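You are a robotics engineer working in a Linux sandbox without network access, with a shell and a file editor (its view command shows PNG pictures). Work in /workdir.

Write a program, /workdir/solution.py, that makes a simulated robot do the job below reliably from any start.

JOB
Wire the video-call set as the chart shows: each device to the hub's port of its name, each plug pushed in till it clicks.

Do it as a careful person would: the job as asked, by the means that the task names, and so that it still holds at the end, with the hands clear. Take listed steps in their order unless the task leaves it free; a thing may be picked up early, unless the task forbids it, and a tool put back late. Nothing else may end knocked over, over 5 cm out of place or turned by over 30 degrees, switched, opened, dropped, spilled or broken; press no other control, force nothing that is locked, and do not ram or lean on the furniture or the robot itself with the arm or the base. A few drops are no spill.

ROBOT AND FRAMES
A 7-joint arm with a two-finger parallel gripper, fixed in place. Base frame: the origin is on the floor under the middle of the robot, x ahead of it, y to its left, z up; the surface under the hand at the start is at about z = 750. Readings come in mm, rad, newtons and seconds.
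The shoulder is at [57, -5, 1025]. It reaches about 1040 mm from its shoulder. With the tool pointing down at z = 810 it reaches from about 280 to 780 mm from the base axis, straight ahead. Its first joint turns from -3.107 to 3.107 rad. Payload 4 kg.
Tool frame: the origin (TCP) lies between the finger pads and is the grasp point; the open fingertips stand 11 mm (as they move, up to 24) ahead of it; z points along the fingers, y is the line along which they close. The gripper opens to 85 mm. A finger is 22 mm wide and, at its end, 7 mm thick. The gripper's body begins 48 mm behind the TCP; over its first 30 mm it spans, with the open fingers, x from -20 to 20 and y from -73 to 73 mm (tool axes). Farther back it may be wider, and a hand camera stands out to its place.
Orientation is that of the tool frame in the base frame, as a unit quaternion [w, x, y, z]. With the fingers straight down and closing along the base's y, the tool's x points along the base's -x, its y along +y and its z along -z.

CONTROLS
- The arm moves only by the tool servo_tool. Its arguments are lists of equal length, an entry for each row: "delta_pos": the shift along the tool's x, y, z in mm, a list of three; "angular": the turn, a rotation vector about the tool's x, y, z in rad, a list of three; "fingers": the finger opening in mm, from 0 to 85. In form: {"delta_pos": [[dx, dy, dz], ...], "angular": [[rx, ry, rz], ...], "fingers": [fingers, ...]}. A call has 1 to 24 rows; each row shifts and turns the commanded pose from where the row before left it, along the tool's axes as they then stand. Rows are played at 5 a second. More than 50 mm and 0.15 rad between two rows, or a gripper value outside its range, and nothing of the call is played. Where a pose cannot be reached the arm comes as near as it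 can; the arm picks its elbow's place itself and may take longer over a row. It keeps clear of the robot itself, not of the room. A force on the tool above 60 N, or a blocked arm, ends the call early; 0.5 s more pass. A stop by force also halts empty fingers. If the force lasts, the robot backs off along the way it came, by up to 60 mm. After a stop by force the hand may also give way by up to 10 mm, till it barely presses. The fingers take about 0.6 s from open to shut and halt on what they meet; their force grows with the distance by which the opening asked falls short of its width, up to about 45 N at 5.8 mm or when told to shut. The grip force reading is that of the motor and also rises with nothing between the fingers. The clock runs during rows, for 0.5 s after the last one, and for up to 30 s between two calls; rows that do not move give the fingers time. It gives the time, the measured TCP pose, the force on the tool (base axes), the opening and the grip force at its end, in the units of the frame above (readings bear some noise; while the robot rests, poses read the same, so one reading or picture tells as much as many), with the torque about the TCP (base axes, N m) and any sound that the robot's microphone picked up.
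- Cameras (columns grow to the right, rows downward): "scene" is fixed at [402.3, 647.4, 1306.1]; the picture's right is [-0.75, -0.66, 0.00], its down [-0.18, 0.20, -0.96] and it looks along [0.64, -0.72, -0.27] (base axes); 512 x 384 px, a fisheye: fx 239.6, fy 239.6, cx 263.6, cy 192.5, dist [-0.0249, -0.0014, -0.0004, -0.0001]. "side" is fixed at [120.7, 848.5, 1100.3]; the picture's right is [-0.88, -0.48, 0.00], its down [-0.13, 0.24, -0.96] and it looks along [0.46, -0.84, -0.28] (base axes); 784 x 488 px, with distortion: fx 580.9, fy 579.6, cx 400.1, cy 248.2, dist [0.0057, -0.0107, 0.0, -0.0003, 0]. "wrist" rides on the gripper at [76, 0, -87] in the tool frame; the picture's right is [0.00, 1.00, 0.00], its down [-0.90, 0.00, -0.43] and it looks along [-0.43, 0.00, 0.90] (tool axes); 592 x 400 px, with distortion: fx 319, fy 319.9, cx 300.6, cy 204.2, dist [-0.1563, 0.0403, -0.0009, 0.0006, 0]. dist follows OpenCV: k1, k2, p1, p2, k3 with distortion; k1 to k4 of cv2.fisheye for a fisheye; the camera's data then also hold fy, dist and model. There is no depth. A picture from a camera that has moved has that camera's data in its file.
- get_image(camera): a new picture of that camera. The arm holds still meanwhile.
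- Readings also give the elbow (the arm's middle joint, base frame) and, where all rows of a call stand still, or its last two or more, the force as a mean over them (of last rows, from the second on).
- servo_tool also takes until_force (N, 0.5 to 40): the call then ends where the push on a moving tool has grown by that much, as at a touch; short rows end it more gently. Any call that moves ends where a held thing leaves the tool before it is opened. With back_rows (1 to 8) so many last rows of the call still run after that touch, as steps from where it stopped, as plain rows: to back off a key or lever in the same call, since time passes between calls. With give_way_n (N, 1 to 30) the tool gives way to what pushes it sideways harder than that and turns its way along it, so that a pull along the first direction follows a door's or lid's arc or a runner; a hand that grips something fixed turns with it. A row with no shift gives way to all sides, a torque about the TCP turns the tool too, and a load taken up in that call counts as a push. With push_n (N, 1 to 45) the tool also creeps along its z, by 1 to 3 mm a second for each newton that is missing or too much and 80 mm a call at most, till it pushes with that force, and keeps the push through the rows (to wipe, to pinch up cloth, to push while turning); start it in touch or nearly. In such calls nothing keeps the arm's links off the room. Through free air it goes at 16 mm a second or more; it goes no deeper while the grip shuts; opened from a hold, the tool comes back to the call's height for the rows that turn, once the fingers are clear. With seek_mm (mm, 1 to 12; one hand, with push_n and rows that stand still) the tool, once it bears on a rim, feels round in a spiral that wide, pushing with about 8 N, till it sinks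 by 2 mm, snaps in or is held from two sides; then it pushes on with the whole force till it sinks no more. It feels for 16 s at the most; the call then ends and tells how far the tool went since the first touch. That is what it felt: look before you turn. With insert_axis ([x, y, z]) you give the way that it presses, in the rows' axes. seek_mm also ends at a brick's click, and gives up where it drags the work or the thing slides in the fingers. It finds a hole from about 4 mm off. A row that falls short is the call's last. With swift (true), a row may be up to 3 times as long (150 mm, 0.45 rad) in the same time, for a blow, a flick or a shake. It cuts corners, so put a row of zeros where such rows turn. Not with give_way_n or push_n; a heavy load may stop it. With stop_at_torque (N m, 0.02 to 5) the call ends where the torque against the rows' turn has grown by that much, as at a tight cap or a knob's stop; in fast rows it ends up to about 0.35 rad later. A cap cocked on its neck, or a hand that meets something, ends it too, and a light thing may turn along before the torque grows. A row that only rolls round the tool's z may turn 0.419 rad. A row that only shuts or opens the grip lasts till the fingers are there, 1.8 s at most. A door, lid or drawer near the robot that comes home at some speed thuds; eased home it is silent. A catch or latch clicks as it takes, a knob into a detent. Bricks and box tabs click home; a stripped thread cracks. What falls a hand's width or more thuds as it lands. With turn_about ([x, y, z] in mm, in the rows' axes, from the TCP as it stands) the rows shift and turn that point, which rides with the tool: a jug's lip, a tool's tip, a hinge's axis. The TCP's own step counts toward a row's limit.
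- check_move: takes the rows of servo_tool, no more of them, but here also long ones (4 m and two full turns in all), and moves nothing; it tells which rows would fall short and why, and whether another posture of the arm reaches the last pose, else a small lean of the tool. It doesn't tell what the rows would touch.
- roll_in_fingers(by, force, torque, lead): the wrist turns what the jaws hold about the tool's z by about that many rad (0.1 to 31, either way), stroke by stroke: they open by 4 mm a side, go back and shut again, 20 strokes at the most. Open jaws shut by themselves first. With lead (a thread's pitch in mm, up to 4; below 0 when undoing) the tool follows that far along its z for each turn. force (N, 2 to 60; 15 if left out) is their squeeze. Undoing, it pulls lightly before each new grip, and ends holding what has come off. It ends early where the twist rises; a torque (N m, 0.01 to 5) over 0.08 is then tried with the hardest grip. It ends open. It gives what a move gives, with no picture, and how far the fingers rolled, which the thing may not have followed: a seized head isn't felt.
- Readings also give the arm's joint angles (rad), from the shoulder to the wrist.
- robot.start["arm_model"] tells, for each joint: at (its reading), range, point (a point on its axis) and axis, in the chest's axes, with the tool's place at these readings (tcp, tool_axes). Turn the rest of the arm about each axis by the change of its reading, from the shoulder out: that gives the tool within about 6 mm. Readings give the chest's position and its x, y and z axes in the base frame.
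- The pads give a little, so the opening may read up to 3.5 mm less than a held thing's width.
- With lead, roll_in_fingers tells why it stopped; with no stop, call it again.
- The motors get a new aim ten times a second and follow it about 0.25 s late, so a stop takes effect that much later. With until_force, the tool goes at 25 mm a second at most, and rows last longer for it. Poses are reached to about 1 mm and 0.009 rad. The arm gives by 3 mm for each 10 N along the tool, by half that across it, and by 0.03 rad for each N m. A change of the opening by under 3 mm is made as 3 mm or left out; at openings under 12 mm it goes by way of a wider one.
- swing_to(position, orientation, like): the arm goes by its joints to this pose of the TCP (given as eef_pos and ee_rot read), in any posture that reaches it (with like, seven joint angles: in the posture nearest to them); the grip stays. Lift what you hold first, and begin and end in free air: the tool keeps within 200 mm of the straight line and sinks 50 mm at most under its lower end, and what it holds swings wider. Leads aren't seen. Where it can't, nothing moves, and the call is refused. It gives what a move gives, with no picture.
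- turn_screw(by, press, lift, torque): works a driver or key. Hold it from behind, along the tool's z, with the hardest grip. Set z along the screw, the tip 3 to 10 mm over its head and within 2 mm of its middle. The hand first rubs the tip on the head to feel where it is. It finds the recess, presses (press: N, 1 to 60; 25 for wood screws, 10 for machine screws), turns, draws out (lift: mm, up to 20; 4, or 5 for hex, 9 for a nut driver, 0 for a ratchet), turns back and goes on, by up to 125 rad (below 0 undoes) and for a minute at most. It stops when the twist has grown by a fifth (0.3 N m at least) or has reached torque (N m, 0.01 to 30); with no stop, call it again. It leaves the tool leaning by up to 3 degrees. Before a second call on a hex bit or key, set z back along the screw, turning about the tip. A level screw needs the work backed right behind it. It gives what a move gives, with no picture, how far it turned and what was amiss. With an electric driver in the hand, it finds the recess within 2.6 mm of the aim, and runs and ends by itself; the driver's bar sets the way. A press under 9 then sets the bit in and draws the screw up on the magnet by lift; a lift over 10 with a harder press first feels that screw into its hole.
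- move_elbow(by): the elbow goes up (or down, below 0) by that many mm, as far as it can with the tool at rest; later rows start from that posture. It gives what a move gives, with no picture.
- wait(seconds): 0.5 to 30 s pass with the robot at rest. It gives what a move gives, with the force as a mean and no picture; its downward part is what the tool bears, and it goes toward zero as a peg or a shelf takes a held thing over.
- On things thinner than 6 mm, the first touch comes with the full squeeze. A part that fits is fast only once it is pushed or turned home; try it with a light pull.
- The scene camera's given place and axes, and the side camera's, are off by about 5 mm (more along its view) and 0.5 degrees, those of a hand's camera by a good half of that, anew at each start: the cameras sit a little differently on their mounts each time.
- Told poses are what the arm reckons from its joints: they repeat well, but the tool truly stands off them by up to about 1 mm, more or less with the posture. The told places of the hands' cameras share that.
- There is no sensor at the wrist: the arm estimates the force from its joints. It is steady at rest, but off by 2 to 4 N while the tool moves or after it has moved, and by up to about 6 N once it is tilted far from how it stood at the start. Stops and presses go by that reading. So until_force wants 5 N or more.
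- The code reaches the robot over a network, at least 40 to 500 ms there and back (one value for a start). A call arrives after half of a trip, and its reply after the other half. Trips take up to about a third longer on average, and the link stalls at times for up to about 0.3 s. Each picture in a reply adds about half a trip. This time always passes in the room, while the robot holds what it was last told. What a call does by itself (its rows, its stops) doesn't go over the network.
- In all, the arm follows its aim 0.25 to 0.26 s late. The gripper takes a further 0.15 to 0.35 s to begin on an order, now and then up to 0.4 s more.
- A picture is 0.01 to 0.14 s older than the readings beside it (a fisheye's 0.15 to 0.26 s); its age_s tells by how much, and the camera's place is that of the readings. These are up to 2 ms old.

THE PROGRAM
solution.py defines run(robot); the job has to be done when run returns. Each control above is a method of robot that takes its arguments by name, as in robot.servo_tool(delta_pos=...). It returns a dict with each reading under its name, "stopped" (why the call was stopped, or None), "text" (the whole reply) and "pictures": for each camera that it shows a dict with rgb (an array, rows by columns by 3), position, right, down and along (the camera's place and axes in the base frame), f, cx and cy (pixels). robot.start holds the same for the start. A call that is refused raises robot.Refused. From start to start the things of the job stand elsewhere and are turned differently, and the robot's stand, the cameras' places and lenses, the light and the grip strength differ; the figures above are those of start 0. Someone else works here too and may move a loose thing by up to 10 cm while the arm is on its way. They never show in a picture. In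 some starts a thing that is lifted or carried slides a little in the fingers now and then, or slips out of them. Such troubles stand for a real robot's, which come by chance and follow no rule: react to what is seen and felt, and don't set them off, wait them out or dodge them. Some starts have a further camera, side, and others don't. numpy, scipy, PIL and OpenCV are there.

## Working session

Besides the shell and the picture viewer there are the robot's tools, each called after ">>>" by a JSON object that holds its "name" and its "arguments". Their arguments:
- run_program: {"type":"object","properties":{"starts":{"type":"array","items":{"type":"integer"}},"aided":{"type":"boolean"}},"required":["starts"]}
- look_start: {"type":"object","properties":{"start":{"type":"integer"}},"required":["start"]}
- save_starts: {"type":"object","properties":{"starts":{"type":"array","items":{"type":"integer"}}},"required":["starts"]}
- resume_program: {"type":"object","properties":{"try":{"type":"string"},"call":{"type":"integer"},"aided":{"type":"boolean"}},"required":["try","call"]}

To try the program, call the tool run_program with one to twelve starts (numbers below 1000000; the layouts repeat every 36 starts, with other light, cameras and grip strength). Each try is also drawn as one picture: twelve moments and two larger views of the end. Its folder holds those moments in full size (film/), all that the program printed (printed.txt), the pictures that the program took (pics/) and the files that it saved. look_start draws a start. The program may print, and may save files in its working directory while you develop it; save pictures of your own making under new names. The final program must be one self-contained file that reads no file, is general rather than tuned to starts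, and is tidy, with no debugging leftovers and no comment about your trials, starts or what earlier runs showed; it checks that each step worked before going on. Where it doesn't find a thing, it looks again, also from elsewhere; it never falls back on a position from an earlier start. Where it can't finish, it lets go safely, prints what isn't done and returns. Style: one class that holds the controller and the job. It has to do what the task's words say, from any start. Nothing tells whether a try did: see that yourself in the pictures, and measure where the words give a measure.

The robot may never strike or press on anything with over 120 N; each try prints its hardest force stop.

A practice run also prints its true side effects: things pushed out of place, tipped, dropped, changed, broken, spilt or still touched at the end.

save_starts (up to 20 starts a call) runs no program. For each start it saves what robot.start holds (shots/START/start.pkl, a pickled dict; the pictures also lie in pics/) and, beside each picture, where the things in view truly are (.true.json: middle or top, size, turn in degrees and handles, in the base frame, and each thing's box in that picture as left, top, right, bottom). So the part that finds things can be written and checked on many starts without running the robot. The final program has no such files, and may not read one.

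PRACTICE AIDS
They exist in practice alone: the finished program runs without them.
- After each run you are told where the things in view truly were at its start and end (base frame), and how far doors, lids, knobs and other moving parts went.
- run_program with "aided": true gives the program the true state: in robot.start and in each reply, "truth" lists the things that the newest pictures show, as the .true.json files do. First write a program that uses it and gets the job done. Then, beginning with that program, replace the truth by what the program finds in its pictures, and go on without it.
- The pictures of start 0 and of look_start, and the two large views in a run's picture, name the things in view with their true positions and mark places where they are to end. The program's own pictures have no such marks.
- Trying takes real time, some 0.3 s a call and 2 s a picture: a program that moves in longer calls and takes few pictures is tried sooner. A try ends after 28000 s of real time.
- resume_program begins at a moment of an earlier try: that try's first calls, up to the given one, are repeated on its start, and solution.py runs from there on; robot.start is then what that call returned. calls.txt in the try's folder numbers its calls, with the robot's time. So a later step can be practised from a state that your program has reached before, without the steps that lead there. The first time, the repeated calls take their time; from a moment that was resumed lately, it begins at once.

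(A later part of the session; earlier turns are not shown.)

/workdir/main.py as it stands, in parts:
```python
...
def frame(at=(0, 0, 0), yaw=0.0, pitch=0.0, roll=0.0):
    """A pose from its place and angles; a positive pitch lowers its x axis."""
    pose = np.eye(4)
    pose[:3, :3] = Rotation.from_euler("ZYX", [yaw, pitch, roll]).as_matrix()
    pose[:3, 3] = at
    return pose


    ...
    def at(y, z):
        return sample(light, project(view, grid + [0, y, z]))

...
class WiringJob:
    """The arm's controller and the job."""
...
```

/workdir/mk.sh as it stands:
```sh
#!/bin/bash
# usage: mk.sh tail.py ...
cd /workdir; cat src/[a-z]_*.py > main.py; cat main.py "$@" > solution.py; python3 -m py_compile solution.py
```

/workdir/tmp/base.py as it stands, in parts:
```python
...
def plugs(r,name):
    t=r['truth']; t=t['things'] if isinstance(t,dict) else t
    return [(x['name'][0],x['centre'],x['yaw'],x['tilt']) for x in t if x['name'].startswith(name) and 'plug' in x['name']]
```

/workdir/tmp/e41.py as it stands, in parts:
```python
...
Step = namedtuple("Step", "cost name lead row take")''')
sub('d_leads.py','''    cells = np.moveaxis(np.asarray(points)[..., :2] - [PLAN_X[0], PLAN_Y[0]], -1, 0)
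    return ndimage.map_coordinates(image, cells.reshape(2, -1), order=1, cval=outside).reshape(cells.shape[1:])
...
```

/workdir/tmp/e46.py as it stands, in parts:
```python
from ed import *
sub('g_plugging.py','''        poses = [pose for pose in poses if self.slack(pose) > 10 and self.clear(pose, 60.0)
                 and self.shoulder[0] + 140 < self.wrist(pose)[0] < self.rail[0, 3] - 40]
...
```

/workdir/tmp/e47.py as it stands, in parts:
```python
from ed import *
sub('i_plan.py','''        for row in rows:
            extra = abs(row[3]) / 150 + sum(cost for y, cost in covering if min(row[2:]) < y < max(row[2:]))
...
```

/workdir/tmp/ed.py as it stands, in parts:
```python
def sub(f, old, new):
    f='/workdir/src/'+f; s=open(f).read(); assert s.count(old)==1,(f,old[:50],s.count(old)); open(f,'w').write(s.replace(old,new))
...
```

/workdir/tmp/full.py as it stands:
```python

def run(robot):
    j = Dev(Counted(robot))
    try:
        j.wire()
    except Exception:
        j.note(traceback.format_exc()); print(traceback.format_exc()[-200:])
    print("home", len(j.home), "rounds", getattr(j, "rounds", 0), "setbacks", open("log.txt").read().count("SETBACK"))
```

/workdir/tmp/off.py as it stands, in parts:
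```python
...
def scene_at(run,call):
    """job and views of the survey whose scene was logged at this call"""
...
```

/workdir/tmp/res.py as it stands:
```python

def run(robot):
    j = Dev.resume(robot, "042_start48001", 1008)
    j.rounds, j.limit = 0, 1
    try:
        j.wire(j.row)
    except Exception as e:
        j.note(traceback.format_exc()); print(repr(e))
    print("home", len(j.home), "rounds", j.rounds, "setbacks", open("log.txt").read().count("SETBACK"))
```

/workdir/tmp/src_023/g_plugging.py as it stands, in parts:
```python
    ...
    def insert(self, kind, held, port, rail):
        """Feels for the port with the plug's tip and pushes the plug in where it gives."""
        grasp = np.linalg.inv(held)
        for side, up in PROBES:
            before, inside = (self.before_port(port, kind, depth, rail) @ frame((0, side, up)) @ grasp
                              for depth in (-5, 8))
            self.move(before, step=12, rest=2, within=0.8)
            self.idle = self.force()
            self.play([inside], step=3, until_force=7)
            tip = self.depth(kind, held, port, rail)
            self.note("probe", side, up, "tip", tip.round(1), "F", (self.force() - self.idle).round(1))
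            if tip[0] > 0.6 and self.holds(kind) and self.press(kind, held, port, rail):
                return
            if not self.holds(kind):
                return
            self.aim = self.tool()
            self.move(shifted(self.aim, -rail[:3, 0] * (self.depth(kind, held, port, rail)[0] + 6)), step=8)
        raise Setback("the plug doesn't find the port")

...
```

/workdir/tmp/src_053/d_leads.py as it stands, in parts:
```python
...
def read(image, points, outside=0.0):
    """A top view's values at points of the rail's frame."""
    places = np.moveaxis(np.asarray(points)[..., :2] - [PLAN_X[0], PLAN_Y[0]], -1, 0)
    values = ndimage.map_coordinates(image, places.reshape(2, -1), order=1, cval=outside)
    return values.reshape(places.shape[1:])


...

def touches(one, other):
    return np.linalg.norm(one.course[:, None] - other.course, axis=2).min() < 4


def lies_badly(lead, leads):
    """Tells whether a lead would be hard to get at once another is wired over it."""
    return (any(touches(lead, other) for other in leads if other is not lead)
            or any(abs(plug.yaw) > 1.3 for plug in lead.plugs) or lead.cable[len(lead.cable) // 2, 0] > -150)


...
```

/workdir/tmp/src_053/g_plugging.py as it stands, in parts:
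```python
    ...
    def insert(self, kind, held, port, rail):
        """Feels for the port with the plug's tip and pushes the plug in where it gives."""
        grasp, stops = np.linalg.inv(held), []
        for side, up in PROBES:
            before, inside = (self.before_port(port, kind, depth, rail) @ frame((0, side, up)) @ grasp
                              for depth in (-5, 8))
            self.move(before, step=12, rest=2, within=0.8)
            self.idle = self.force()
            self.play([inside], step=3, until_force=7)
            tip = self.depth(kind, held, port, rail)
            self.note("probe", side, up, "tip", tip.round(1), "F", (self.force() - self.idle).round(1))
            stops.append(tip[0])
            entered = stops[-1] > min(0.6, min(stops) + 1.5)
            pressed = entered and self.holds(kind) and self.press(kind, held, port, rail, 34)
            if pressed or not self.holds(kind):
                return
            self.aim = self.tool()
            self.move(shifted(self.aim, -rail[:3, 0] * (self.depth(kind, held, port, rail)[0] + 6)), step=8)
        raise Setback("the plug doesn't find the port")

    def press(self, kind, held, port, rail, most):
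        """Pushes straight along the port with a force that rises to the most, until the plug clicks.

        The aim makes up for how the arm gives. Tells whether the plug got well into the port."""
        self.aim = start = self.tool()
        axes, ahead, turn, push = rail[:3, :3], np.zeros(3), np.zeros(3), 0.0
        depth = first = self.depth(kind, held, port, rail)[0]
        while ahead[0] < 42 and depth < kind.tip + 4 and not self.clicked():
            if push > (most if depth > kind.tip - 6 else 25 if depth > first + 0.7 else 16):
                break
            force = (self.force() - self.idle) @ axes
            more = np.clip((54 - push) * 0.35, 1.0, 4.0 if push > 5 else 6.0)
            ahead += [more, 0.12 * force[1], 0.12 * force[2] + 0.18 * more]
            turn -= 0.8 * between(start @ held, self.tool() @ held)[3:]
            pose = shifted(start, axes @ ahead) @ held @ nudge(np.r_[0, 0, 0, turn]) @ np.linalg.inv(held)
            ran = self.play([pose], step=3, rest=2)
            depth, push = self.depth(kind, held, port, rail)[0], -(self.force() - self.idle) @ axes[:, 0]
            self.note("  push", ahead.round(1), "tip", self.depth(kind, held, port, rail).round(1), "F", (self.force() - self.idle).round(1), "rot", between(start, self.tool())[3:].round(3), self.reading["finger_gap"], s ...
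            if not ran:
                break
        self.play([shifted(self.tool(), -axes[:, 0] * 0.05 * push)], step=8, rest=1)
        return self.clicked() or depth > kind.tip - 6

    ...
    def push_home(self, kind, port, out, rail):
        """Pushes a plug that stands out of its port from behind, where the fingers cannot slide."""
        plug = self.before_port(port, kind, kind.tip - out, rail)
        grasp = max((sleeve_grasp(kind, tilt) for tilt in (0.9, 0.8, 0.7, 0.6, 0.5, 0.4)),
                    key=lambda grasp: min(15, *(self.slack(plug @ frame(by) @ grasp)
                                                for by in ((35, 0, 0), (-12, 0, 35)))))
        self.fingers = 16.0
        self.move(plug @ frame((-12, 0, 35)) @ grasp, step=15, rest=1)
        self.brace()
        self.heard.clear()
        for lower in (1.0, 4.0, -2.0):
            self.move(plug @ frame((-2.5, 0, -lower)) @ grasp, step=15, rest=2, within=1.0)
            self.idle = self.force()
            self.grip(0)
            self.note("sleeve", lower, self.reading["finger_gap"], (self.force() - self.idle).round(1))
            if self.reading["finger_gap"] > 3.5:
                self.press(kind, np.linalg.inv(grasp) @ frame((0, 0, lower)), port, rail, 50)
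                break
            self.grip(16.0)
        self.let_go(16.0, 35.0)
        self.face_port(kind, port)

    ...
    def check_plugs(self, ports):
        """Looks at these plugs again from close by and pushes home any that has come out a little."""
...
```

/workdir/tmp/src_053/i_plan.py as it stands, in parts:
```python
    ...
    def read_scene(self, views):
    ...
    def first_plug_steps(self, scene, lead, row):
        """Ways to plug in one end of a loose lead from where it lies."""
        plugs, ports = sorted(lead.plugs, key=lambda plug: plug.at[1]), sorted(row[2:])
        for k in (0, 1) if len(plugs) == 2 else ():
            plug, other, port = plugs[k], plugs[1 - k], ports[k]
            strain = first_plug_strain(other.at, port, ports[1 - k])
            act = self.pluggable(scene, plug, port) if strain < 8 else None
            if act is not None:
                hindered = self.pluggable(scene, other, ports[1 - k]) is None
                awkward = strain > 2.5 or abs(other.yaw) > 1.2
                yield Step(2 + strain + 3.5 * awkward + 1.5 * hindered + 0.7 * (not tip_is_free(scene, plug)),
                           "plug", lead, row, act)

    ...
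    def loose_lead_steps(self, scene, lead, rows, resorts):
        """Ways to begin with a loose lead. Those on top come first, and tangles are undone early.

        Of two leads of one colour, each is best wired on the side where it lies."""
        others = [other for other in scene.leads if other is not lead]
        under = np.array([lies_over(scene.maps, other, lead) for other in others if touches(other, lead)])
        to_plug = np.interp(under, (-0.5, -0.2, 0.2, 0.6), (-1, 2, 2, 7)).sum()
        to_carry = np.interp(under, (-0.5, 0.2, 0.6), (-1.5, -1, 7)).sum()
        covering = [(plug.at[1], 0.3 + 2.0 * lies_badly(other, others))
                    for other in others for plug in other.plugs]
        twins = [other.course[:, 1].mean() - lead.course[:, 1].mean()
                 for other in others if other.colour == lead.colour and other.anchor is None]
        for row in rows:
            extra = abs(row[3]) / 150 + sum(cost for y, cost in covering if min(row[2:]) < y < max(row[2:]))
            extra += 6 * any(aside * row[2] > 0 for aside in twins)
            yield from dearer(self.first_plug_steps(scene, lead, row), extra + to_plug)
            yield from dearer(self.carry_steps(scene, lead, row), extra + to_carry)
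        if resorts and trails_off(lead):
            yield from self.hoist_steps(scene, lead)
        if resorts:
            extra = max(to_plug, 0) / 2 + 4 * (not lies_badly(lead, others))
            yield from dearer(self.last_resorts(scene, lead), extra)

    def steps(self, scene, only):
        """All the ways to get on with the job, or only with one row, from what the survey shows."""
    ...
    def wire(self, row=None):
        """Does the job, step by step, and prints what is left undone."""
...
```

View /workdir/tmp/a.png

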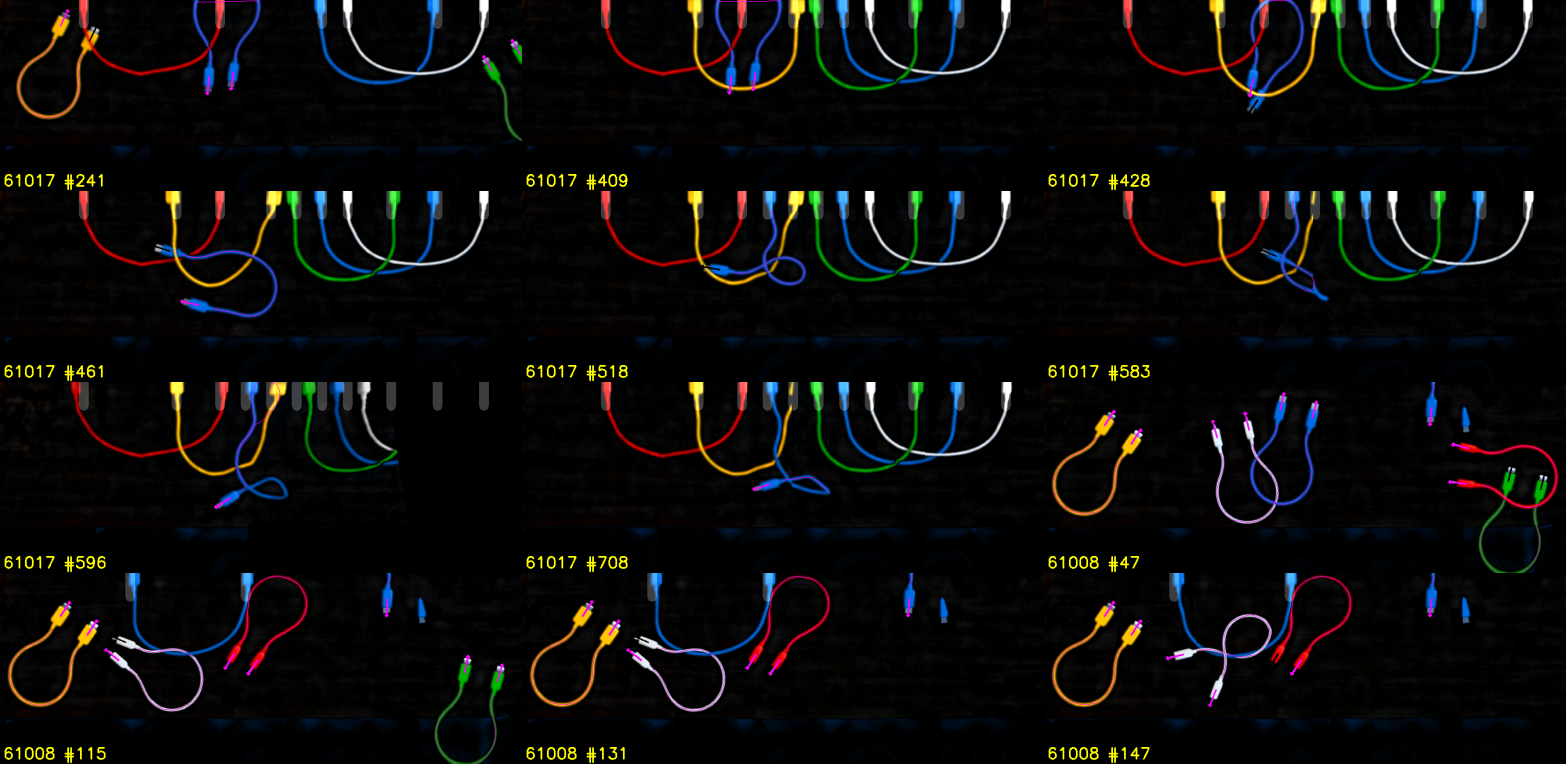

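```bash
cd /workdir/tmp && python3 - <<'E'
from ed import *
sub('g_plugging.py','''    def press(self, kind, held, port, rail, most):
        """Pushes straight along the port with a force that rises to the most, until the plug clicks.

        The aim makes up for how the arm gives. Tells whether the plug got well into the port."""
''','''    def press(self, kind, held, port, rail, firmly=False):
        """Pushes straight along the port with a rising force, until the plug clicks.

        Unless it is to push firmly, it allows more force only as the plug goes in. The aim makes up
        for how the arm gives. Tells whether the plug got well into the port."""
''')
sub('g_plugging.py','''            if push > (most if depth > kind.tip - 6 else 25 if depth > first + 0.7 else 16):''','''            if push > (50 if firmly else 34 if depth > kind.tip - 6 else 25 if depth > first + 0.7 else 16):''')
sub('g_plugging.py','self.press(kind, held, port, rail, 34)','self.press(kind, held, port, rail)')
sub('g_plugging.py','frame((0, 0, lower)), port, rail, 50)','frame((0, 0, lower)), port, rail, firmly=True)')
sub('d_leads.py','''def touches(one, other):''','''def right_first(lead):
    """A lead's plugs, first the one that is on the right when its cable lies in a plain bow."""
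    x, y = (lead.course - lead.course.mean(0)).T
    area = (x @ np.roll(y, -1) - y @ np.roll(x, -1)) / 2
    if abs(area) < 2000:
        return sorted(lead.plugs, key=lambda plug: plug.at[1])
    return lead.plugs if area < 0 else lead.plugs[::-1]


def touches(one, other):''')
sub('i_plan.py','plugs, ports = sorted(lead.plugs, key=lambda plug: plug.at[1]), sorted(row[2:])','plugs, ports = right_first(lead), sorted(row[2:])')
sub('i_plan.py','''0.3 + 2.0 * lies_badly(other, others))''','''0.3 + 2.0 * lies_badly(other, others) + 3.0 * (abs(plug.yaw) > 2.0))''')
E
cd .. && ./mk.sh && cd tmp && python3 - <<'E'
from off import *
WiringJob.note=lambda *a:None
for r,c in (('053_start61017',461),('053_start61017',337),('053_start61017',29),('053_start61008',29)):
    j,v=scene_at(r,c); s=j.read_scene(v)
    print(c,[(l.colour,[p.at.round().tolist() for p in right_first(l)]) for l in s.leads][:3],[(round(float(x.cost),1),x.name,x.lead.colour) for x in sorted(j.steps(s,None),key=lambda s:s.cost)[:3]])
E
ls ../runs/053_start61014/ck_* | sed -E 's/.*ck_([0-9]+).*/\1/' | sort -n | head -4; ./res.sh 053_start61014 120 1; python3 - <<'E'
s=open('/workdir/tmp/res.py').read().replace("j.wire(j.row)","j.check_plugs([110.0])")
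open('/workdir/tmp/res.py','w').write(s)
E
cd ..; ./mk.sh tmp/dev.py tmp/res.py
```

```text
461 [('blue', [[-104.0, 196.0], [-198.0, 148.0]])] [(6.6, 'carry', 'blue'), (7.5, 'plug', 'blue'), (9.0, 'draw', 'blue')]
337 [('blue', [[-134.0, 130.0], [-126.0, 88.0]]), ('yellow', [[-70.0, 336.0], [-45.0, 385.0]])] [(10.9, 'draw', 'blue'), (11.0, 'draw', 'blue'), (11.5, 'tug', 'blue')]
29 [('red', [[-78.0, -108.0], [-96.0, -54.0]]), ('blue', [[-62.0, 26.0], [-65.0, 82.0]]), ('blue', [[-92.0, -238.0], [-54.0, -196.0]])] [(3.0, 'carry', 'blue'), (4.5, 'carry', 'red'), (4.7, 'carry', 'blue')]
29 [('red', [[-96.0, -78.0], [-128.0, -30.0]]), ('blue', [[-92.0, -244.0], [-68.0, -194.0]]), ('blue', [[-63.0, 26.0], [-50.0, 82.0]])] [(3.5, 'carry', 'blue'), (4.8, 'plug', 'blue'), (5.2, 'plug', 'blue')]
0
19
39
102
```

>>> {"name": "resume_program", "arguments": {"try": "053_start61014", "call": 120}}

```text
start 61014: the program ran to its end; ended at 228 s after 16 calls; force stops 0; side effects: none; picture: runs/054_start61014/film.png
truly, at the start (base frame, mm): red lead middle [541.0, -18.0, 755.0]; red plug middle [634.0, 15.0, 757.0], turned -88.0 degrees; red plug middle [647.0, -43.0, 757.0], turned -89.0 degrees; blue lead middle [541.0, 45.0, 754.0]; blue plug middle [614.0, 115.0, 756.0], turned -61.0 degrees; blue plug middle [643.0, 68.0, 756.0], turned -62.0 degrees; yellow lead middle [564.0, 481.0, 752.0]; yellow plug middle [664.0, 470.0, 755.0], turned -112.0 degrees; yellow plug middle [643.0, 419.0, 755.0], turned -112.0 degrees; green lead middle [548.0, -345.0, 752.0]; green plug middle [636.0, -295.0, 755.0], turned -77.0 degrees; green plug middle [649.0, -349.0, 755.0], turned -77.0 degrees; blue lead middle [548.0, -85.0, 753.0]; blue plug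 middle [645.0, -121.0, 756.0], turned -125.0 degrees; blue plug middle [612.0, -166.0, 756.0], turned -125.0 degrees; white lead middle [538.0, 327.0, 753.0]
truly, at the end (base frame, mm): red lead middle [561.0, 150.0, 761.0]; red plug middle [565.0, 262.0, 756.0], turned -25.0 degrees; red plug middle [699.0, 160.0, 786.0], turned -90.0 degrees; blue lead middle [622.0, -5.0, 757.0]; blue plug middle [633.0, 102.0, 756.0], turned -180.0 degrees; blue plug middle [659.0, 58.0, 756.0], turned 137.0 degrees; yellow lead middle [564.0, 481.0, 752.0]; yellow plug middle [664.0, 470.0, 755.0], turned -112.0 degrees; yellow plug middle [643.0, 419.0, 755.0], turned -112.0 degrees; green lead middle [548.0, -345.0, 752.0]; green plug middle [636.0, -295.0, 755.0], turned -77.0 degrees; green plug middle [649.0, -349.0, 755.0], turned -77.0 degrees; blue lead middle [548.0, -85.0, 753.0]; blue plug middle [644.0, -121.0, 756.0], turned -125.0 degrees; blue plug middle [612.0, -166.0, 756.0], turned -125.0 degrees; white lead middle [538.0, 327.0, 753.0]
home 1 rounds 0 setbacks 0
```

```bash
cd /workdir/runs; cut -c1-170 054_start61014/log.txt
```

```text
[210 #122] seat red 110.0 4.1 0.92
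[210 #123] seat red 110.0 4.2 0.92
[217 #127] sleeve 1.0 6.5 [-0.1 -0.1 -0.1]
[218 #128]   push [ 6.  -0.   1.1] tip [ 7.  -0.3 -0.9] F [-12.    1.    1.5] rot [-0.001 -0.006 -0.003] 6.5 []
[220 #129]   push [10.   0.1  2. ] tip [ 7.  -0.3 -1.3] F [-18.2   0.2   1.8] rot [ 0.001 -0.006 -0.002] 6.5 []
[221 #130]   push [14.   0.1  2.9] tip [ 7.2 -0.2 -1.6] F [-25.2  -0.3   3.3] rot [-0.    -0.009 -0.004] 6.5 []
[223 #131]   push [18.   0.1  4. ] tip [12.   0.5  0.5] F [-24.6   0.3   2. ] rot [-0.001  0.004  0.002] 6.5 ['snap']
[228 #136] seat red 110.0 0.3 0.92
```

```bash
cd /workdir && cp -r src tmp/src_055 && ./mk.sh tmp/dev.py tmp/full.py
```

```text
(no output)
```

>>> {"name": "run_program", "arguments": {"starts": [72000,72001,72002,72003,72004,72005,72006,72007,72008,72009,72010,72013]}}

```text
start 72000: the program ran to its end; ended at 802 s after 404 calls; force stops 0; side effects: none; picture: runs/055_start72000/film.png
truly, at the start (base frame, mm): red lead middle [506.0, -22.0, 753.0]; red plug middle [588.0, 42.0, 756.0], turned -68.0 degrees; red plug middle [609.0, -10.0, 756.0], turned -68.0 degrees; blue lead middle [508.0, 245.0, 753.0]; blue plug middle [611.0, 232.0, 756.0], turned -113.0 degrees; blue plug middle [589.0, 180.0, 756.0], turned -113.0 degrees; yellow lead middle [454.0, 449.0, 752.0]; yellow plug middle [552.0, 473.0, 755.0], turned -92.0 degrees; yellow plug middle [550.0, 417.0, 755.0], turned -92.0 degrees; green lead middle [495.0, -236.0, 752.0]; green plug middle [597.0, -240.0, 755.0], turned -108.0 degrees; green plug middle [578.0, -293.0, 755.0], turned -109.0 degrees; blue lead middle [485.0, -189.0, 755.0]; blue plug middle [541.0, -108.0, 756.0], turned -54.0 degrees; blue plug middle [582.0, -142.0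, 757.0], turned -50.0 degrees; white lead middle [409.0, 308.0, 751.0]
truly, at the end (base frame, mm): red lead middle [565.0, 328.0, 772.0]; red plug middle [649.0, 445.0, 786.0], turned -90.0 degrees; red plug middle [649.0, 210.0, 786.0], turned -91.0 degrees; blue lead middle [559.0, 266.0, 766.0]; blue plug middle [648.0, 365.0, 786.0], turned -90.0 degrees; blue plug middle [648.0, 166.0, 786.0], turned -92.0 degrees; yellow lead middle [554.0, 203.0, 767.0]; yellow plug middle [646.0, 284.0, 786.0], turned -88.0 degrees; yellow plug middle [646.0, 122.0, 786.0], turned -91.0 degrees; green lead middle [554.0, -4.0, 769.0]; green plug middle [646.0, 77.0, 786.0], turned -89.0 degrees; green plug middle [646.0, -85.0, 786.0], turned -90.0 degrees; blue lead middle [558.0, -66.0, 766.0]; blue plug middle [648.0, 33.0, 786.0], turned -89.0 degrees; blue plug middle [648.0, -165.0, 786.0], turned -92.0 degrees; white lead middle [565.0, -127.0, 770.0]
All six leads are wired.
home 12 rounds 18 setbacks 0

start 72001: the program ran to its end; ended at 748 s after 429 calls; force stops 0; side effects: none; picture: runs/055_start72001/film.png
truly, at the start (base frame, mm): red lead middle [468.0, -1.0, 753.0]; red plug middle [569.0, -5.0, 756.0], turned -109.0 degrees; red plug middle [556.0, -60.0, 756.0], turned -109.0 degrees; blue lead middle [481.0, 100.0, 754.0]; blue plug middle [595.0, 96.0, 756.0], turned -100.0 degrees; blue plug middle [556.0, 45.0, 757.0], turned -107.0 degrees; yellow lead middle [425.0, 328.0, 752.0]; yellow plug middle [507.0, 388.0, 755.0], turned -70.0 degrees; yellow plug middle [526.0, 335.0, 755.0], turned -70.0 degrees; green lead middle [389.0, -314.0, 749.0]; green plug middle [489.0, -298.0, 755.0], turned -97.0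 degrees; green plug middle [483.0, -353.0, 755.0], turned -97.0 degrees; blue lead middle [499.0, -136.0, 753.0]; blue plug middle [602.0, -128.0, 756.0], turned -101.0 degrees; blue plug middle [591.0, -183.0, 756.0], turned -101.0 degrees; white lead middle [503.0, 259.0, 753.0]
truly, at the end (base frame, mm): red lead middle [564.0, 229.0, 772.0]; red plug middle [649.0, 345.0, 786.0], turned -90.0 degrees; red plug middle [648.0, 111.0, 786.0], turned -91.0 degrees; blue lead middle [559.0, 165.0, 766.0]; blue plug middle [648.0, 265.0, 786.0], turned -89.0 degrees; blue plug middle [648.0, 67.0, 786.0], turned -91.0 degrees; yellow lead middle [554.0, 104.0, 767.0]; yellow plug middle [646.0, 185.0, 786.0], turned -89.0 degrees; yellow plug middle [646.0, 23.0, 786.0], turned -91.0 degrees; green lead middle [554.0, -104.0, 767.0]; green plug middle [646.0, -23.0, 786.0], turned -88.0 degrees; green plug middle [646.0, -184.0, 786.0], turned -91.0 degrees; blue lead middle [559.0, -165.0, 766.0]; blue plug middle [648.0, -66.0, 786.0], turned -89.0 degrees; blue plug middle [648.0, -265.0, 786.0], turned -91.0 degrees; white lead middle [565.0, -230.0, 772.0]
All six leads are wired.
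home 12 rounds 20 setbacks 0

start 72002: the program ran to its end; ended at 789 s after 414 calls; force stops 0; side effects: none; picture: runs/055_start72002/film.png
truly, at the start (base frame, mm): red lead middle [483.0, 29.0, 753.0]; red plug middle [587.0, 22.0, 756.0], turned -109.0 degrees; red plug middle [568.0, -31.0, 756.0], turned -109.0 degrees; blue lead middle [487.0, 143.0, 753.0]; blue plug middle [588.0, 121.0, 756.0], turned -118.0 degrees; blue plug middle [562.0, 72.0, 756.0], turned -118.0 degrees; yellow lead middle [508.0, 353.0, 752.0]; yellow plug middle [587.0, 417.0, 755.0], turned -67.0 degrees; yellow plug middle [609.0, 365.0, 755.0], turned -67.0 degrees; green lead middle [490.0, -314.0, 752.0]; green plug middle [584.0, -278.0, 755.0], turned -85.0 degrees; green plug middle [589.0, -333.0, 755.0], turned -85.0 degrees; blue lead middle [430.0, -153.0, 752.0]; blue plug middle [530.0, -130.0, 756.0], turned -93.0 degrees; blue plug middle [528.0, -186.0, 756.0], turned -93.0 degrees; white lead middle [430.0, 274.0, 752.0]
truly, at the end (base frame, mm): red lead middle [564.0, 278.0, 772.0]; red plug middle [649.0, 395.0, 786.0], turned -90.0 degrees; red plug middle [649.0, 160.0, 786.0], turned -91.0 degrees; blue lead middle [559.0, 215.0, 765.0]; blue plug middle [648.0, 314.0, 786.0], turned -89.0 degrees; blue plug middle [648.0, 116.0, 786.0], turned -91.0 degrees; yellow lead middle [554.0, 154.0, 767.0]; yellow plug middle [647.0, 235.0, 786.0], turned -90.0 degrees; yellow plug middle [646.0, 72.0, 786.0], turned -91.0 degrees; green lead middle [553.0, -55.0, 770.0]; green plug middle [646.0, 27.0, 786.0], turned -88.0 degrees; green plug middle [646.0, -135.0, 786.0], turned -91.0 degrees; blue lead middle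 [558.0, -116.0, 766.0]; blue plug middle [648.0, -17.0, 786.0], turned -88.0 degrees; blue plug middle [648.0, -215.0, 786.0], turned -92.0 degrees; white lead middle [565.0, -178.0, 771.0]
All six leads are wired.
home 12 rounds 19 setbacks 0

start 72003: the program ran to its end; ended at 961 s after 481 calls; force stops 0; side effects: none; picture: runs/055_start72003/film.png
truly, at the start (base frame, mm): red lead middle [378.0, -45.0, 753.0]; red plug middle [479.0, -66.0, 756.0], turned -117.0 degrees; red plug middle [454.0, -115.0, 756.0], turned -117.0 degrees; blue lead middle [348.0, 54.0, 754.0]; blue plug middle [454.0, 70.0, 756.0], turned -93.0 degrees; blue plug middle [441.0, 13.0, 757.0], turned -98.0 degrees; yellow lead middle [354.0, 350.0, 752.0]; yellow plug middle [455.0, 353.0, 755.0], turned -104.0 degrees; yellow plug middle [441.0, 299.0, 755.0], turned -104.0 degrees; green lead middle [409.0, -292.0, 753.0]; green plug middle [509.0, -300.0, 755.0], turned -111.0 degrees; green plug middle [490.0, -356.0, 755.0], turned -110.0 degrees; blue lead middle [396.0, -222.0, 754.0]; blue plug middle [483.0, -168.0, 756.0], turned -70.0 degrees; blue plug middle [500.0, -221.0, 756.0], turned -78.0 degrees; white lead middle [384.0, 251.0, 753.0]
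truly, at the end (base frame, mm): red lead middle [464.0, 228.0, 772.0]; red plug middle [549.0, 345.0, 786.0], turned -90.0 degrees; red plug middle [548.0, 110.0, 786.0], turned -91.0 degrees; blue lead middle [458.0, 165.0, 766.0]; blue plug middle [547.0, 264.0, 786.0], turned -88.0 degrees; blue plug middle [548.0, 66.0, 786.0], turned -91.0 degrees; yellow lead middle [454.0, 104.0, 767.0]; yellow plug middle [546.0, 185.0, 786.0], turned -90.0 degrees; yellow plug middle [546.0, 22.0, 786.0], turned -91.0 degrees; green lead middle [453.0, -103.0, 770.0]; green plug middle [546.0, -23.0, 787.0], turned -88.0 degrees; green plug middle [546.0, -185.0, 786.0], turned -92.0 degrees; blue lead middle [458.0, -164.0, 768.0]; blue plug middle [548.0, -66.0, 786.0], turned -89.0 degrees; blue plug middle [548.0, -265.0, 786.0], turned -91.0 degrees; white lead middle [464.0, -229.0, 772.0]
Looking again, since there is no good way to go on from this view.
All six leads are wired.
home 12 rounds 24 setbacks 1

start 72004: the program ran to its end; ended at 868 s after 446 calls; force stops 0; side effects: none; picture: runs/055_start72004/film.png
truly, at the start (base frame, mm): red lead middle [374.0, 141.0, 753.0]; red plug middle [478.0, 138.0, 756.0], turned -107.0 degrees; red plug middle [461.0, 85.0, 756.0], turned -107.0 degrees; blue lead middle [394.0, 251.0, 753.0]; blue plug middle [496.0, 241.0, 756.0], turned -112.0 degrees; blue plug middle [476.0, 188.0, 756.0], turned -112.0 degrees; yellow lead middle [396.0, 396.0, 754.0]; yellow plug middle [454.0, 479.0, 755.0], turned -53.0 degrees; yellow plug middle [490.0, 435.0, 755.0], turned -51.0 degrees; green lead middle [367.0, -237.0, 752.0]; green plug middle [442.0, -169.0, 755.0], turned -64.0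 degrees; green plug middle [467.0, -220.0, 755.0], turned -64.0 degrees; blue lead middle [413.0, -27.0, 753.0]; blue plug middle [500.0, 28.0, 756.0], turned -74.0 degrees; blue plug middle [516.0, -26.0, 756.0], turned -74.0 degrees; white lead middle [394.0, 378.0, 753.0]
truly, at the end (base frame, mm): red lead middle [464.0, 378.0, 772.0]; red plug middle [549.0, 495.0, 786.0], turned -90.0 degrees; red plug middle [548.0, 260.0, 786.0], turned -90.0 degrees; blue lead middle [459.0, 316.0, 766.0]; blue plug middle [549.0, 414.0, 786.0], turned -89.0 degrees; blue plug middle [548.0, 217.0, 786.0], turned -92.0 degrees; yellow lead middle [454.0, 251.0, 767.0]; yellow plug middle [546.0, 334.0, 786.0], turned -88.0 degrees; yellow plug middle [546.0, 172.0, 786.0], turned -90.0 degrees; green lead middle [454.0, 47.0, 767.0]; green plug middle [546.0, 127.0, 786.0], turned -89.0 degrees; green plug middle [546.0, -35.0, 786.0], turned -92.0 degrees; blue lead middle [459.0, -15.0, 766.0]; blue plug middle [548.0, 83.0, 786.0], turned -90.0 degrees; blue plug middle [548.0, -115.0, 786.0], turned -91.0 degrees; white lead middle [465.0, -78.0, 772.0]
All six leads are wired.
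home 12 rounds 20 setbacks 0

start 72005: the program ran to its end; ended at 748 s after 453 calls; force stops 0; side effects: none; picture: runs/055_start72005/film.png
truly, at the start (base frame, mm): red lead middle [498.0, 215.0, 753.0]; red plug middle [601.0, 202.0, 756.0], turned -114.0 degrees; red plug middle [579.0, 150.0, 756.0], turned -113.0 degrees; blue lead middle [497.0, 258.0, 755.0]; blue plug middle [591.0, 312.0, 756.0], turned -75.0 degrees; blue plug middle [596.0, 252.0, 757.0], turned -75.0 degrees; yellow lead middle [510.0, 587.0, 752.0]; yellow plug middle [611.0, 593.0, 755.0], turned -103.0 degrees; yellow plug middle [598.0, 538.0, 755.0], turned -103.0 degrees; green lead middle [496.0, -128.0, 752.0]; green plug middle [597.0, -138.0, 755.0], turned -110.0 degrees; green plug middle [576.0, -190.0, 755.0], turned -112.0 degrees; blue lead middle [443.0, -47.0, 754.0]; blue plug middle [538.0, 5.0, 756.0], turned -75.0 degrees; blue plug middle [543.0, -53.0, 757.0], turned -75.0 degrees; white lead middle [514.0, 447.0, 753.0]
truly, at the end (base frame, mm): red lead middle [564.0, 427.0, 772.0]; red plug middle [648.0, 545.0, 786.0], turned -89.0 degrees; red plug middle [648.0, 310.0, 785.0], turned -90.0 degrees; blue lead middle [559.0, 365.0, 766.0]; blue plug middle [649.0, 464.0, 786.0], turned -89.0 degrees; blue plug middle [648.0, 266.0, 786.0], turned -92.0 degrees; yellow lead middle [554.0, 303.0, 767.0]; yellow plug middle [646.0, 384.0, 786.0], turned -88.0 degrees; yellow plug middle [646.0, 222.0, 786.0], turned -91.0 degrees; green lead middle [554.0, 96.0, 768.0]; green plug middle [646.0, 177.0, 787.0], turned -89.0 degrees; green plug middle [646.0, 15.0, 786.0], turned -91.0 degrees; blue lead middle [559.0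, 35.0, 766.0]; blue plug middle [648.0, 134.0, 786.0], turned -90.0 degrees; blue plug middle [648.0, -65.0, 786.0], turned -92.0 degrees; white lead middle [564.0, -28.0, 771.0]
All six leads are wired.
home 12 rounds 19 setbacks 0

start 72006: the program ran to its end; ended at 777 s after 417 calls; force stops 0; side effects: none; picture: runs/055_start72006/film.png
truly, at the start (base frame, mm): red lead middle [499.0, 0.0, 753.0]; red plug middle [592.0, 46.0, 756.0], turned -80.0 degrees; red plug middle [602.0, -10.0, 756.0], turned -80.0 degrees; blue lead middle [503.0, 136.0, 753.0]; blue plug middle [602.0, 166.0, 756.0], turned -89.0 degrees; blue plug middle [603.0, 110.0, 756.0], turned -89.0 degrees; yellow lead middle [506.0, 416.0, 752.0]; yellow plug middle [607.0, 410.0, 755.0], turned -110.0 degrees; yellow plug middle [588.0, 357.0, 755.0], turned -110.0 degrees; green lead middle [473.0, -337.0, 752.0]; green plug middle [539.0, -260.0, 755.0], turned -57.0 degrees; green plug middle [570.0, -307.0, 755.0], turned -57.0 degrees; blue lead middle [422.0, -110.0, 752.0]; blue plug middle [524.0, -94.0, 756.0], turned -97.0 degrees; blue plug middle [517.0, -149.0, 756.0], turned -97.0 degrees; white lead middle [496.0, 261.0, 753.0]
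truly, at the end (base frame, mm): red lead middle [564.0, 278.0, 772.0]; red plug middle [648.0, 395.0, 786.0], turned -90.0 degrees; red plug middle [649.0, 160.0, 786.0], turned -91.0 degrees; blue lead middle [559.0, 215.0, 766.0]; blue plug middle [649.0, 315.0, 786.0], turned -89.0 degrees; blue plug middle [648.0, 116.0, 786.0], turned -91.0 degrees; yellow lead middle [554.0, 153.0, 767.0]; yellow plug middle [646.0, 234.0, 786.0], turned -88.0 degrees; yellow plug middle [646.0, 72.0, 786.0], turned -91.0 degrees; green lead middle [554.0, -53.0, 767.0]; green plug middle [646.0, 27.0, 786.0], turned -88.0 degrees; green plug middle [646.0, -135.0, 786.0], turned -92.0 degrees; blue lead middle [559.0, -115.0, 766.0]; blue plug middle [648.0, -16.0, 786.0], turned -90.0 degrees; blue plug middle [648.0, -215.0, 786.0], turned -91.0 degrees; white lead middle [564.0, -178.0, 771.0]
All six leads are wired.
home 12 rounds 19 setbacks 0

start 72007: the program ran to its end; ended at 926 s after 456 calls; force stops 0; side effects: none; picture: runs/055_start72007/film.png
truly, at the start (base frame, mm): red lead middle [418.0, 51.0, 753.0]; red plug middle [520.0, 35.0, 756.0], turned -114.0 degrees; red plug middle [497.0, -16.0, 756.0], turned -114.0 degrees; blue lead middle [461.0, 185.0, 753.0]; blue plug middle [564.0, 189.0, 756.0], turned -104.0 degrees; blue plug middle [551.0, 134.0, 756.0], turned -104.0 degrees; yellow lead middle [404.0, 417.0, 752.0]; yellow plug middle [504.0, 435.0, 755.0], turned -96.0 degrees; yellow plug middle [498.0, 379.0, 755.0], turned -96.0 degrees; green lead middle [384.0, -250.0, 752.0]; green plug middle [485.0, -256.0, 755.0], turned -110.0 degrees; green plug middle [467.0, -308.0, 755.0], turned -109.0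 degrees; blue lead middle [453.0, -218.0, 757.0]; blue plug middle [531.0, -155.0, 756.0], turned -62.0 degrees; blue plug middle [557.0, -204.0, 756.0], turned -62.0 degrees; white lead middle [458.0, 326.0, 754.0]
truly, at the end (base frame, mm): red lead middle [515.0, 279.0, 772.0]; red plug middle [599.0, 395.0, 786.0], turned -90.0 degrees; red plug middle [599.0, 161.0, 786.0], turned -92.0 degrees; blue lead middle [509.0, 215.0, 766.0]; blue plug middle [598.0, 315.0, 786.0], turned -89.0 degrees; blue plug middle [598.0, 116.0, 786.0], turned -91.0 degrees; yellow lead middle [504.0, 154.0, 767.0]; yellow plug middle [596.0, 235.0, 786.0], turned -89.0 degrees; yellow plug middle [596.0, 73.0, 786.0], turned -91.0 degrees; green lead middle [504.0, -53.0, 770.0]; green plug middle [596.0, 28.0, 786.0], turned -89.0 degrees; green plug middle [596.0, -135.0, 786.0], turned -91.0 degrees; blue lead middle [508.0, -113.0, 768.0]; blue plug middle [598.0, -16.0, 786.0], turned -89.0 degrees; blue plug middle [598.0, -215.0, 786.0], turned -91.0 degrees; white lead middle [512.0, -178.0, 772.0]
All six leads are wired.
home 12 rounds 19 setbacks 0

start 72008: the program ran to its end; ended at 918 s after 466 calls; force stops 0; side effects: none; picture: runs/055_start72008/film.png
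truly, at the start (base frame, mm): red lead middle [492.0, 50.0, 753.0]; red plug middle [579.0, 106.0, 756.0], turned -73.0 degrees; red plug middle [596.0, 52.0, 756.0], turned -73.0 degrees; blue lead middle [459.0, 264.0, 753.0]; blue plug middle [563.0, 240.0, 756.0], turned -123.0 degrees; blue plug middle [532.0, 194.0, 756.0], turned -123.0 degrees; yellow lead middle [448.0, 574.0, 752.0]; yellow plug middle [545.0, 544.0, 755.0], turned -123.0 degrees; yellow plug middle [514.0, 497.0, 755.0], turned -123.0 degrees; green lead middle [498.0, -145.0, 754.0]; green plug middle [599.0, -138.0, 755.0], turned -101.0 degrees; green plug middle [587.0, -192.0, 755.0], turned -104.0 degrees; blue lead middle [482.0, -64.0, 753.0]; blue plug middle [572.0, -14.0, 756.0], turned -77.0 degrees; blue plug middle [584.0, -69.0, 756.0], turned -77.0 degrees; white lead middle [415.0, 368.0, 752.0]
truly, at the end (base frame, mm): red lead middle [564.0, 378.0, 773.0]; red plug middle [649.0, 495.0, 786.0], turned -89.0 degrees; red plug middle [649.0, 260.0, 786.0], turned -91.0 degrees; blue lead middle [558.0, 312.0, 767.0]; blue plug middle [648.0, 414.0, 786.0], turned -89.0 degrees; blue plug middle [648.0, 216.0, 786.0], turned -91.0 degrees; yellow lead middle [554.0, 251.0, 768.0]; yellow plug middle [646.0, 334.0, 786.0], turned -88.0 degrees; yellow plug middle [646.0, 172.0, 787.0], turned -91.0 degrees; green lead middle [554.0, 56.0, 768.0]; green plug middle [646.0, 127.0, 786.0], turned -89.0 degrees; green plug middle [646.0, -35.0, 786.0], turned -90.0 degrees; blue lead middle [560.0, -15.0, 765.0]; blue plug middle [648.0, 84.0, 786.0], turned -91.0 degrees; blue plug middle [648.0, -115.0, 786.0], turned -91.0 degrees; white lead middle [564.0, -77.0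, 775.0]
All six leads are wired.
home 12 rounds 21 setbacks 0

start 72009: the program ran to its end; ended at 894 s after 480 calls; force stops 0; side effects: none; picture: runs/055_start72009/film.png
truly, at the start (base frame, mm): red lead middle [513.0, -6.0, 753.0]; red plug middle [615.0, 15.0, 756.0], turned -97.0 degrees; red plug middle [609.0, -41.0, 756.0], turned -93.0 degrees; blue lead middle [465.0, 94.0, 753.0]; blue plug middle [569.0, 111.0, 756.0], turned -92.0 degrees; blue plug middle [558.0, 76.0, 756.0], turned -85.0 degrees; yellow lead middle [449.0, 379.0, 754.0]; yellow plug middle [554.0, 399.0, 755.0], turned -92.0 degrees; yellow plug middle [538.0, 338.0, 756.0], turned -96.0 degrees; green lead middle [387.0, -287.0, 748.0]; green plug middle [477.0, -242.0, 756.0], turned -79.0 degrees; green plug middle [488.0, -298.0, 755.0], turned -80.0 degrees; blue lead middle [469.0, -209.0, 753.0]; blue plug middle [545.0, -138.0, 756.0], turned -63.0 degrees; blue plug middle [570.0, -188.0, 756.0], turned -62.0 degrees; white lead middle [457.0, 273.0, 753.0]
truly, at the end (base frame, mm): red lead middle [565.0, 277.0, 770.0]; red plug middle [649.0, 394.0, 786.0], turned -89.0 degrees; red plug middle [649.0, 160.0, 786.0], turned -91.0 degrees; blue lead middle [558.0, 216.0, 770.0]; blue plug middle [648.0, 315.0, 786.0], turned -89.0 degrees; blue plug middle [648.0, 116.0, 786.0], turned -90.0 degrees; yellow lead middle [555.0, 152.0, 766.0]; yellow plug middle [646.0, 235.0, 786.0], turned -89.0 degrees; yellow plug middle [646.0, 72.0, 786.0], turned -90.0 degrees; green lead middle [554.0, -53.0, 767.0]; green plug middle [646.0, 27.0, 786.0], turned -89.0 degrees; green plug middle [646.0, -135.0, 786.0], turned -92.0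 degrees; blue lead middle [558.0, -116.0, 770.0]; blue plug middle [648.0, -16.0, 786.0], turned -89.0 degrees; blue plug middle [648.0, -215.0, 786.0], turned -91.0 degrees; white lead middle [564.0, -178.0, 773.0]
Looking again, since the blue cable isn't between the fingers, or not alone.
Looking again, since the blue cable isn't between the fingers, or not alone.
Looking again, since the blue cable isn't between the fingers, or not alone.
All six leads are wired.
home 12 rounds 23 setbacks 3

start 72010: the program ran to its end; ended at 806 s after 459 calls; force stops 0; side effects: none; picture: runs/055_start72010/film.png
truly, at the start (base frame, mm): red lead middle [447.0, 147.0, 754.0]; red plug middle [548.0, 175.0, 756.0], turned -90.0 degrees; red plug middle [546.0, 119.0, 756.0], turned -90.0 degrees; blue lead middle [464.0, 258.0, 753.0]; blue plug middle [550.0, 315.0, 756.0], turned -72.0 degrees; blue plug middle [567.0, 261.0, 756.0], turned -72.0 degrees; yellow lead middle [423.0, 531.0, 754.0]; yellow plug middle [509.0, 586.0, 755.0], turned -72.0 degrees; yellow plug middle [525.0, 532.0, 756.0], turned -75.0 degrees; green lead middle [436.0, -143.0, 752.0]; green plug middle [537.0, -131.0, 755.0], turned -99.0 degrees; green plug middle [527.0, -186.0, 755.0], turned -99.0 degrees; blue lead middle [405.0, 70.0, 753.0]; blue plug middle [506.0, 46.0, 756.0], turned -119.0 degrees; blue plug middle [479.0, -3.0, 756.0], turned -119.0 degrees; white lead middle [469.0, 485.0, 753.0]
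truly, at the end (base frame, mm): red lead middle [515.0, 427.0, 770.0]; red plug middle [599.0, 545.0, 786.0], turned -89.0 degrees; red plug middle [599.0, 310.0, 786.0], turned -91.0 degrees; blue lead middle [509.0, 366.0, 766.0]; blue plug middle [599.0, 465.0, 786.0], turned -90.0 degrees; blue plug middle [598.0, 266.0, 786.0], turned -92.0 degrees; yellow lead middle [504.0, 304.0, 769.0]; yellow plug middle [597.0, 385.0, 786.0], turned -89.0 degrees; yellow plug middle [597.0, 222.0, 786.0], turned -90.0 degrees; green lead middle [504.0, 97.0, 768.0]; green plug middle [596.0, 178.0, 787.0], turned -89.0 degrees; green plug middle [596.0, 15.0, 786.0], turned -91.0 degrees; blue lead middle [509.0, 34.0, 766.0]; blue plug middle [598.0, 134.0, 786.0], turned -90.0 degrees; blue plug middle [598.0, -65.0, 786.0], turned -91.0 degrees; white lead middle [514.0, -27.0, 773.0]
Looking again, since there is no good way to go on from this view.
Looking again, since the red cable isn't between the fingers, or not alone.
All six leads are wired.
home 12 rounds 22 setbacks 2

start 72013: the program ran to its end; ended at 919 s after 451 calls; force stops 0; side effects: none; picture: runs/055_start72013/film.png
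truly, at the start (base frame, mm): red lead middle [387.0, -18.0, 753.0]; red plug middle [491.0, -16.0, 756.0], turned -105.0 degrees; red plug middle [476.0, -70.0, 756.0], turned -105.0 degrees; blue lead middle [384.0, 120.0, 753.0]; blue plug middle [485.0, 98.0, 756.0], turned -118.0 degrees; blue plug middle [459.0, 49.0, 756.0], turned -118.0 degrees; yellow lead middle [416.0, 354.0, 752.0]; yellow plug middle [516.0, 369.0, 755.0], turned -98.0 degrees; yellow plug middle [509.0, 313.0, 755.0], turned -98.0 degrees; green lead middle [392.0, -398.0, 752.0]; green plug middle [480.0, -348.0, 755.0], turned -76.0 degrees; green plug middle [493.0, -402.0, 755.0], turned -76.0 degrees; blue lead middle [386.0, -148.0, 753.0]; blue plug middle [487.0, -171.0, 756.0], turned -119.0 degrees; blue plug middle [460.0, -220.0, 756.0], turned -118.0 degrees; white lead middle [302.0, 201.0, 750.0]
truly, at the end (base frame, mm): red lead middle [464.0, 228.0, 773.0]; red plug middle [548.0, 345.0, 786.0], turned -90.0 degrees; red plug middle [549.0, 110.0, 787.0], turned -91.0 degrees; blue lead middle [459.0, 165.0, 766.0]; blue plug middle [548.0, 264.0, 786.0], turned -89.0 degrees; blue plug middle [548.0, 66.0, 786.0], turned -90.0 degrees; yellow lead middle [454.0, 103.0, 768.0]; yellow plug middle [546.0, 184.0, 786.0], turned -89.0 degrees; yellow plug middle [546.0, 22.0, 787.0], turned -91.0 degrees; green lead middle [454.0, -104.0, 769.0]; green plug middle [546.0, -23.0, 786.0], turned -89.0 degrees; green plug middle [546.0, -185.0, 786.0], turned -91.0 degrees; blue lead middle [459.0, -166.0, 766.0]; blue plug middle [548.0, -67.0, 786.0], turned -89.0 degrees; blue plug middle [548.0, -265.0, 786.0], turned -91.0 degrees; white lead middle [465.0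, -229.0, 771.0]
Looking again, since there is no good way to go on from this view.
All six leads are wired.
home 12 rounds 21 setbacks 1
```

```bash
cd /workdir && cat final.py && python3 final.py && wc solution.py && python3 -m py_compile solution.py && awk 'length>110' solution.py | wc -l && grep -nE "note\(|checkpoint|open\(|pickle|truth|imwrite|\.save" solution.py | head; cp solution.py tmp/final_056.py
```

```text
"""Builds the clean solution.py from src (drops the note and checkpoint lines)."""
import glob,re
s=''.join(open(f).read() for f in sorted(glob.glob('/workdir/src/[a-z]_*.py')))
s=''.join(l for l in s.splitlines(True) if not re.match(r'\s*self\.(note|checkpoint)\(',l))
a='''    def wire(self, row=None):
        """Does the job, step by step, and prints what is left undone."""
'''
assert a in s
s=s.replace(a,'''    def wire(self):
        """Does the job, step by step, and prints what is left undone."""
        row = None
''')
s=re.sub(r'\n+(\n# -----+ [^\n]*\n)',r'\n\n\1',s)
s=re.sub(r'\n+(\n    # -----+ )',r'\n\1',s)
s=re.sub(r'(?m)^( *# )-----+( [^\n]*)$',lambda m:m[1]+'-'*(108-len(m[1])-len(m[2]))+m[2],s)
s=re.sub(r'\n{4,}','\n\n\n',s)
s+='''

def run(robot):
    WiringJob(robot).wire()
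'''
open('/workdir/solution.py','w').write(s)
 1665 10896 86997 solution.py
0
```

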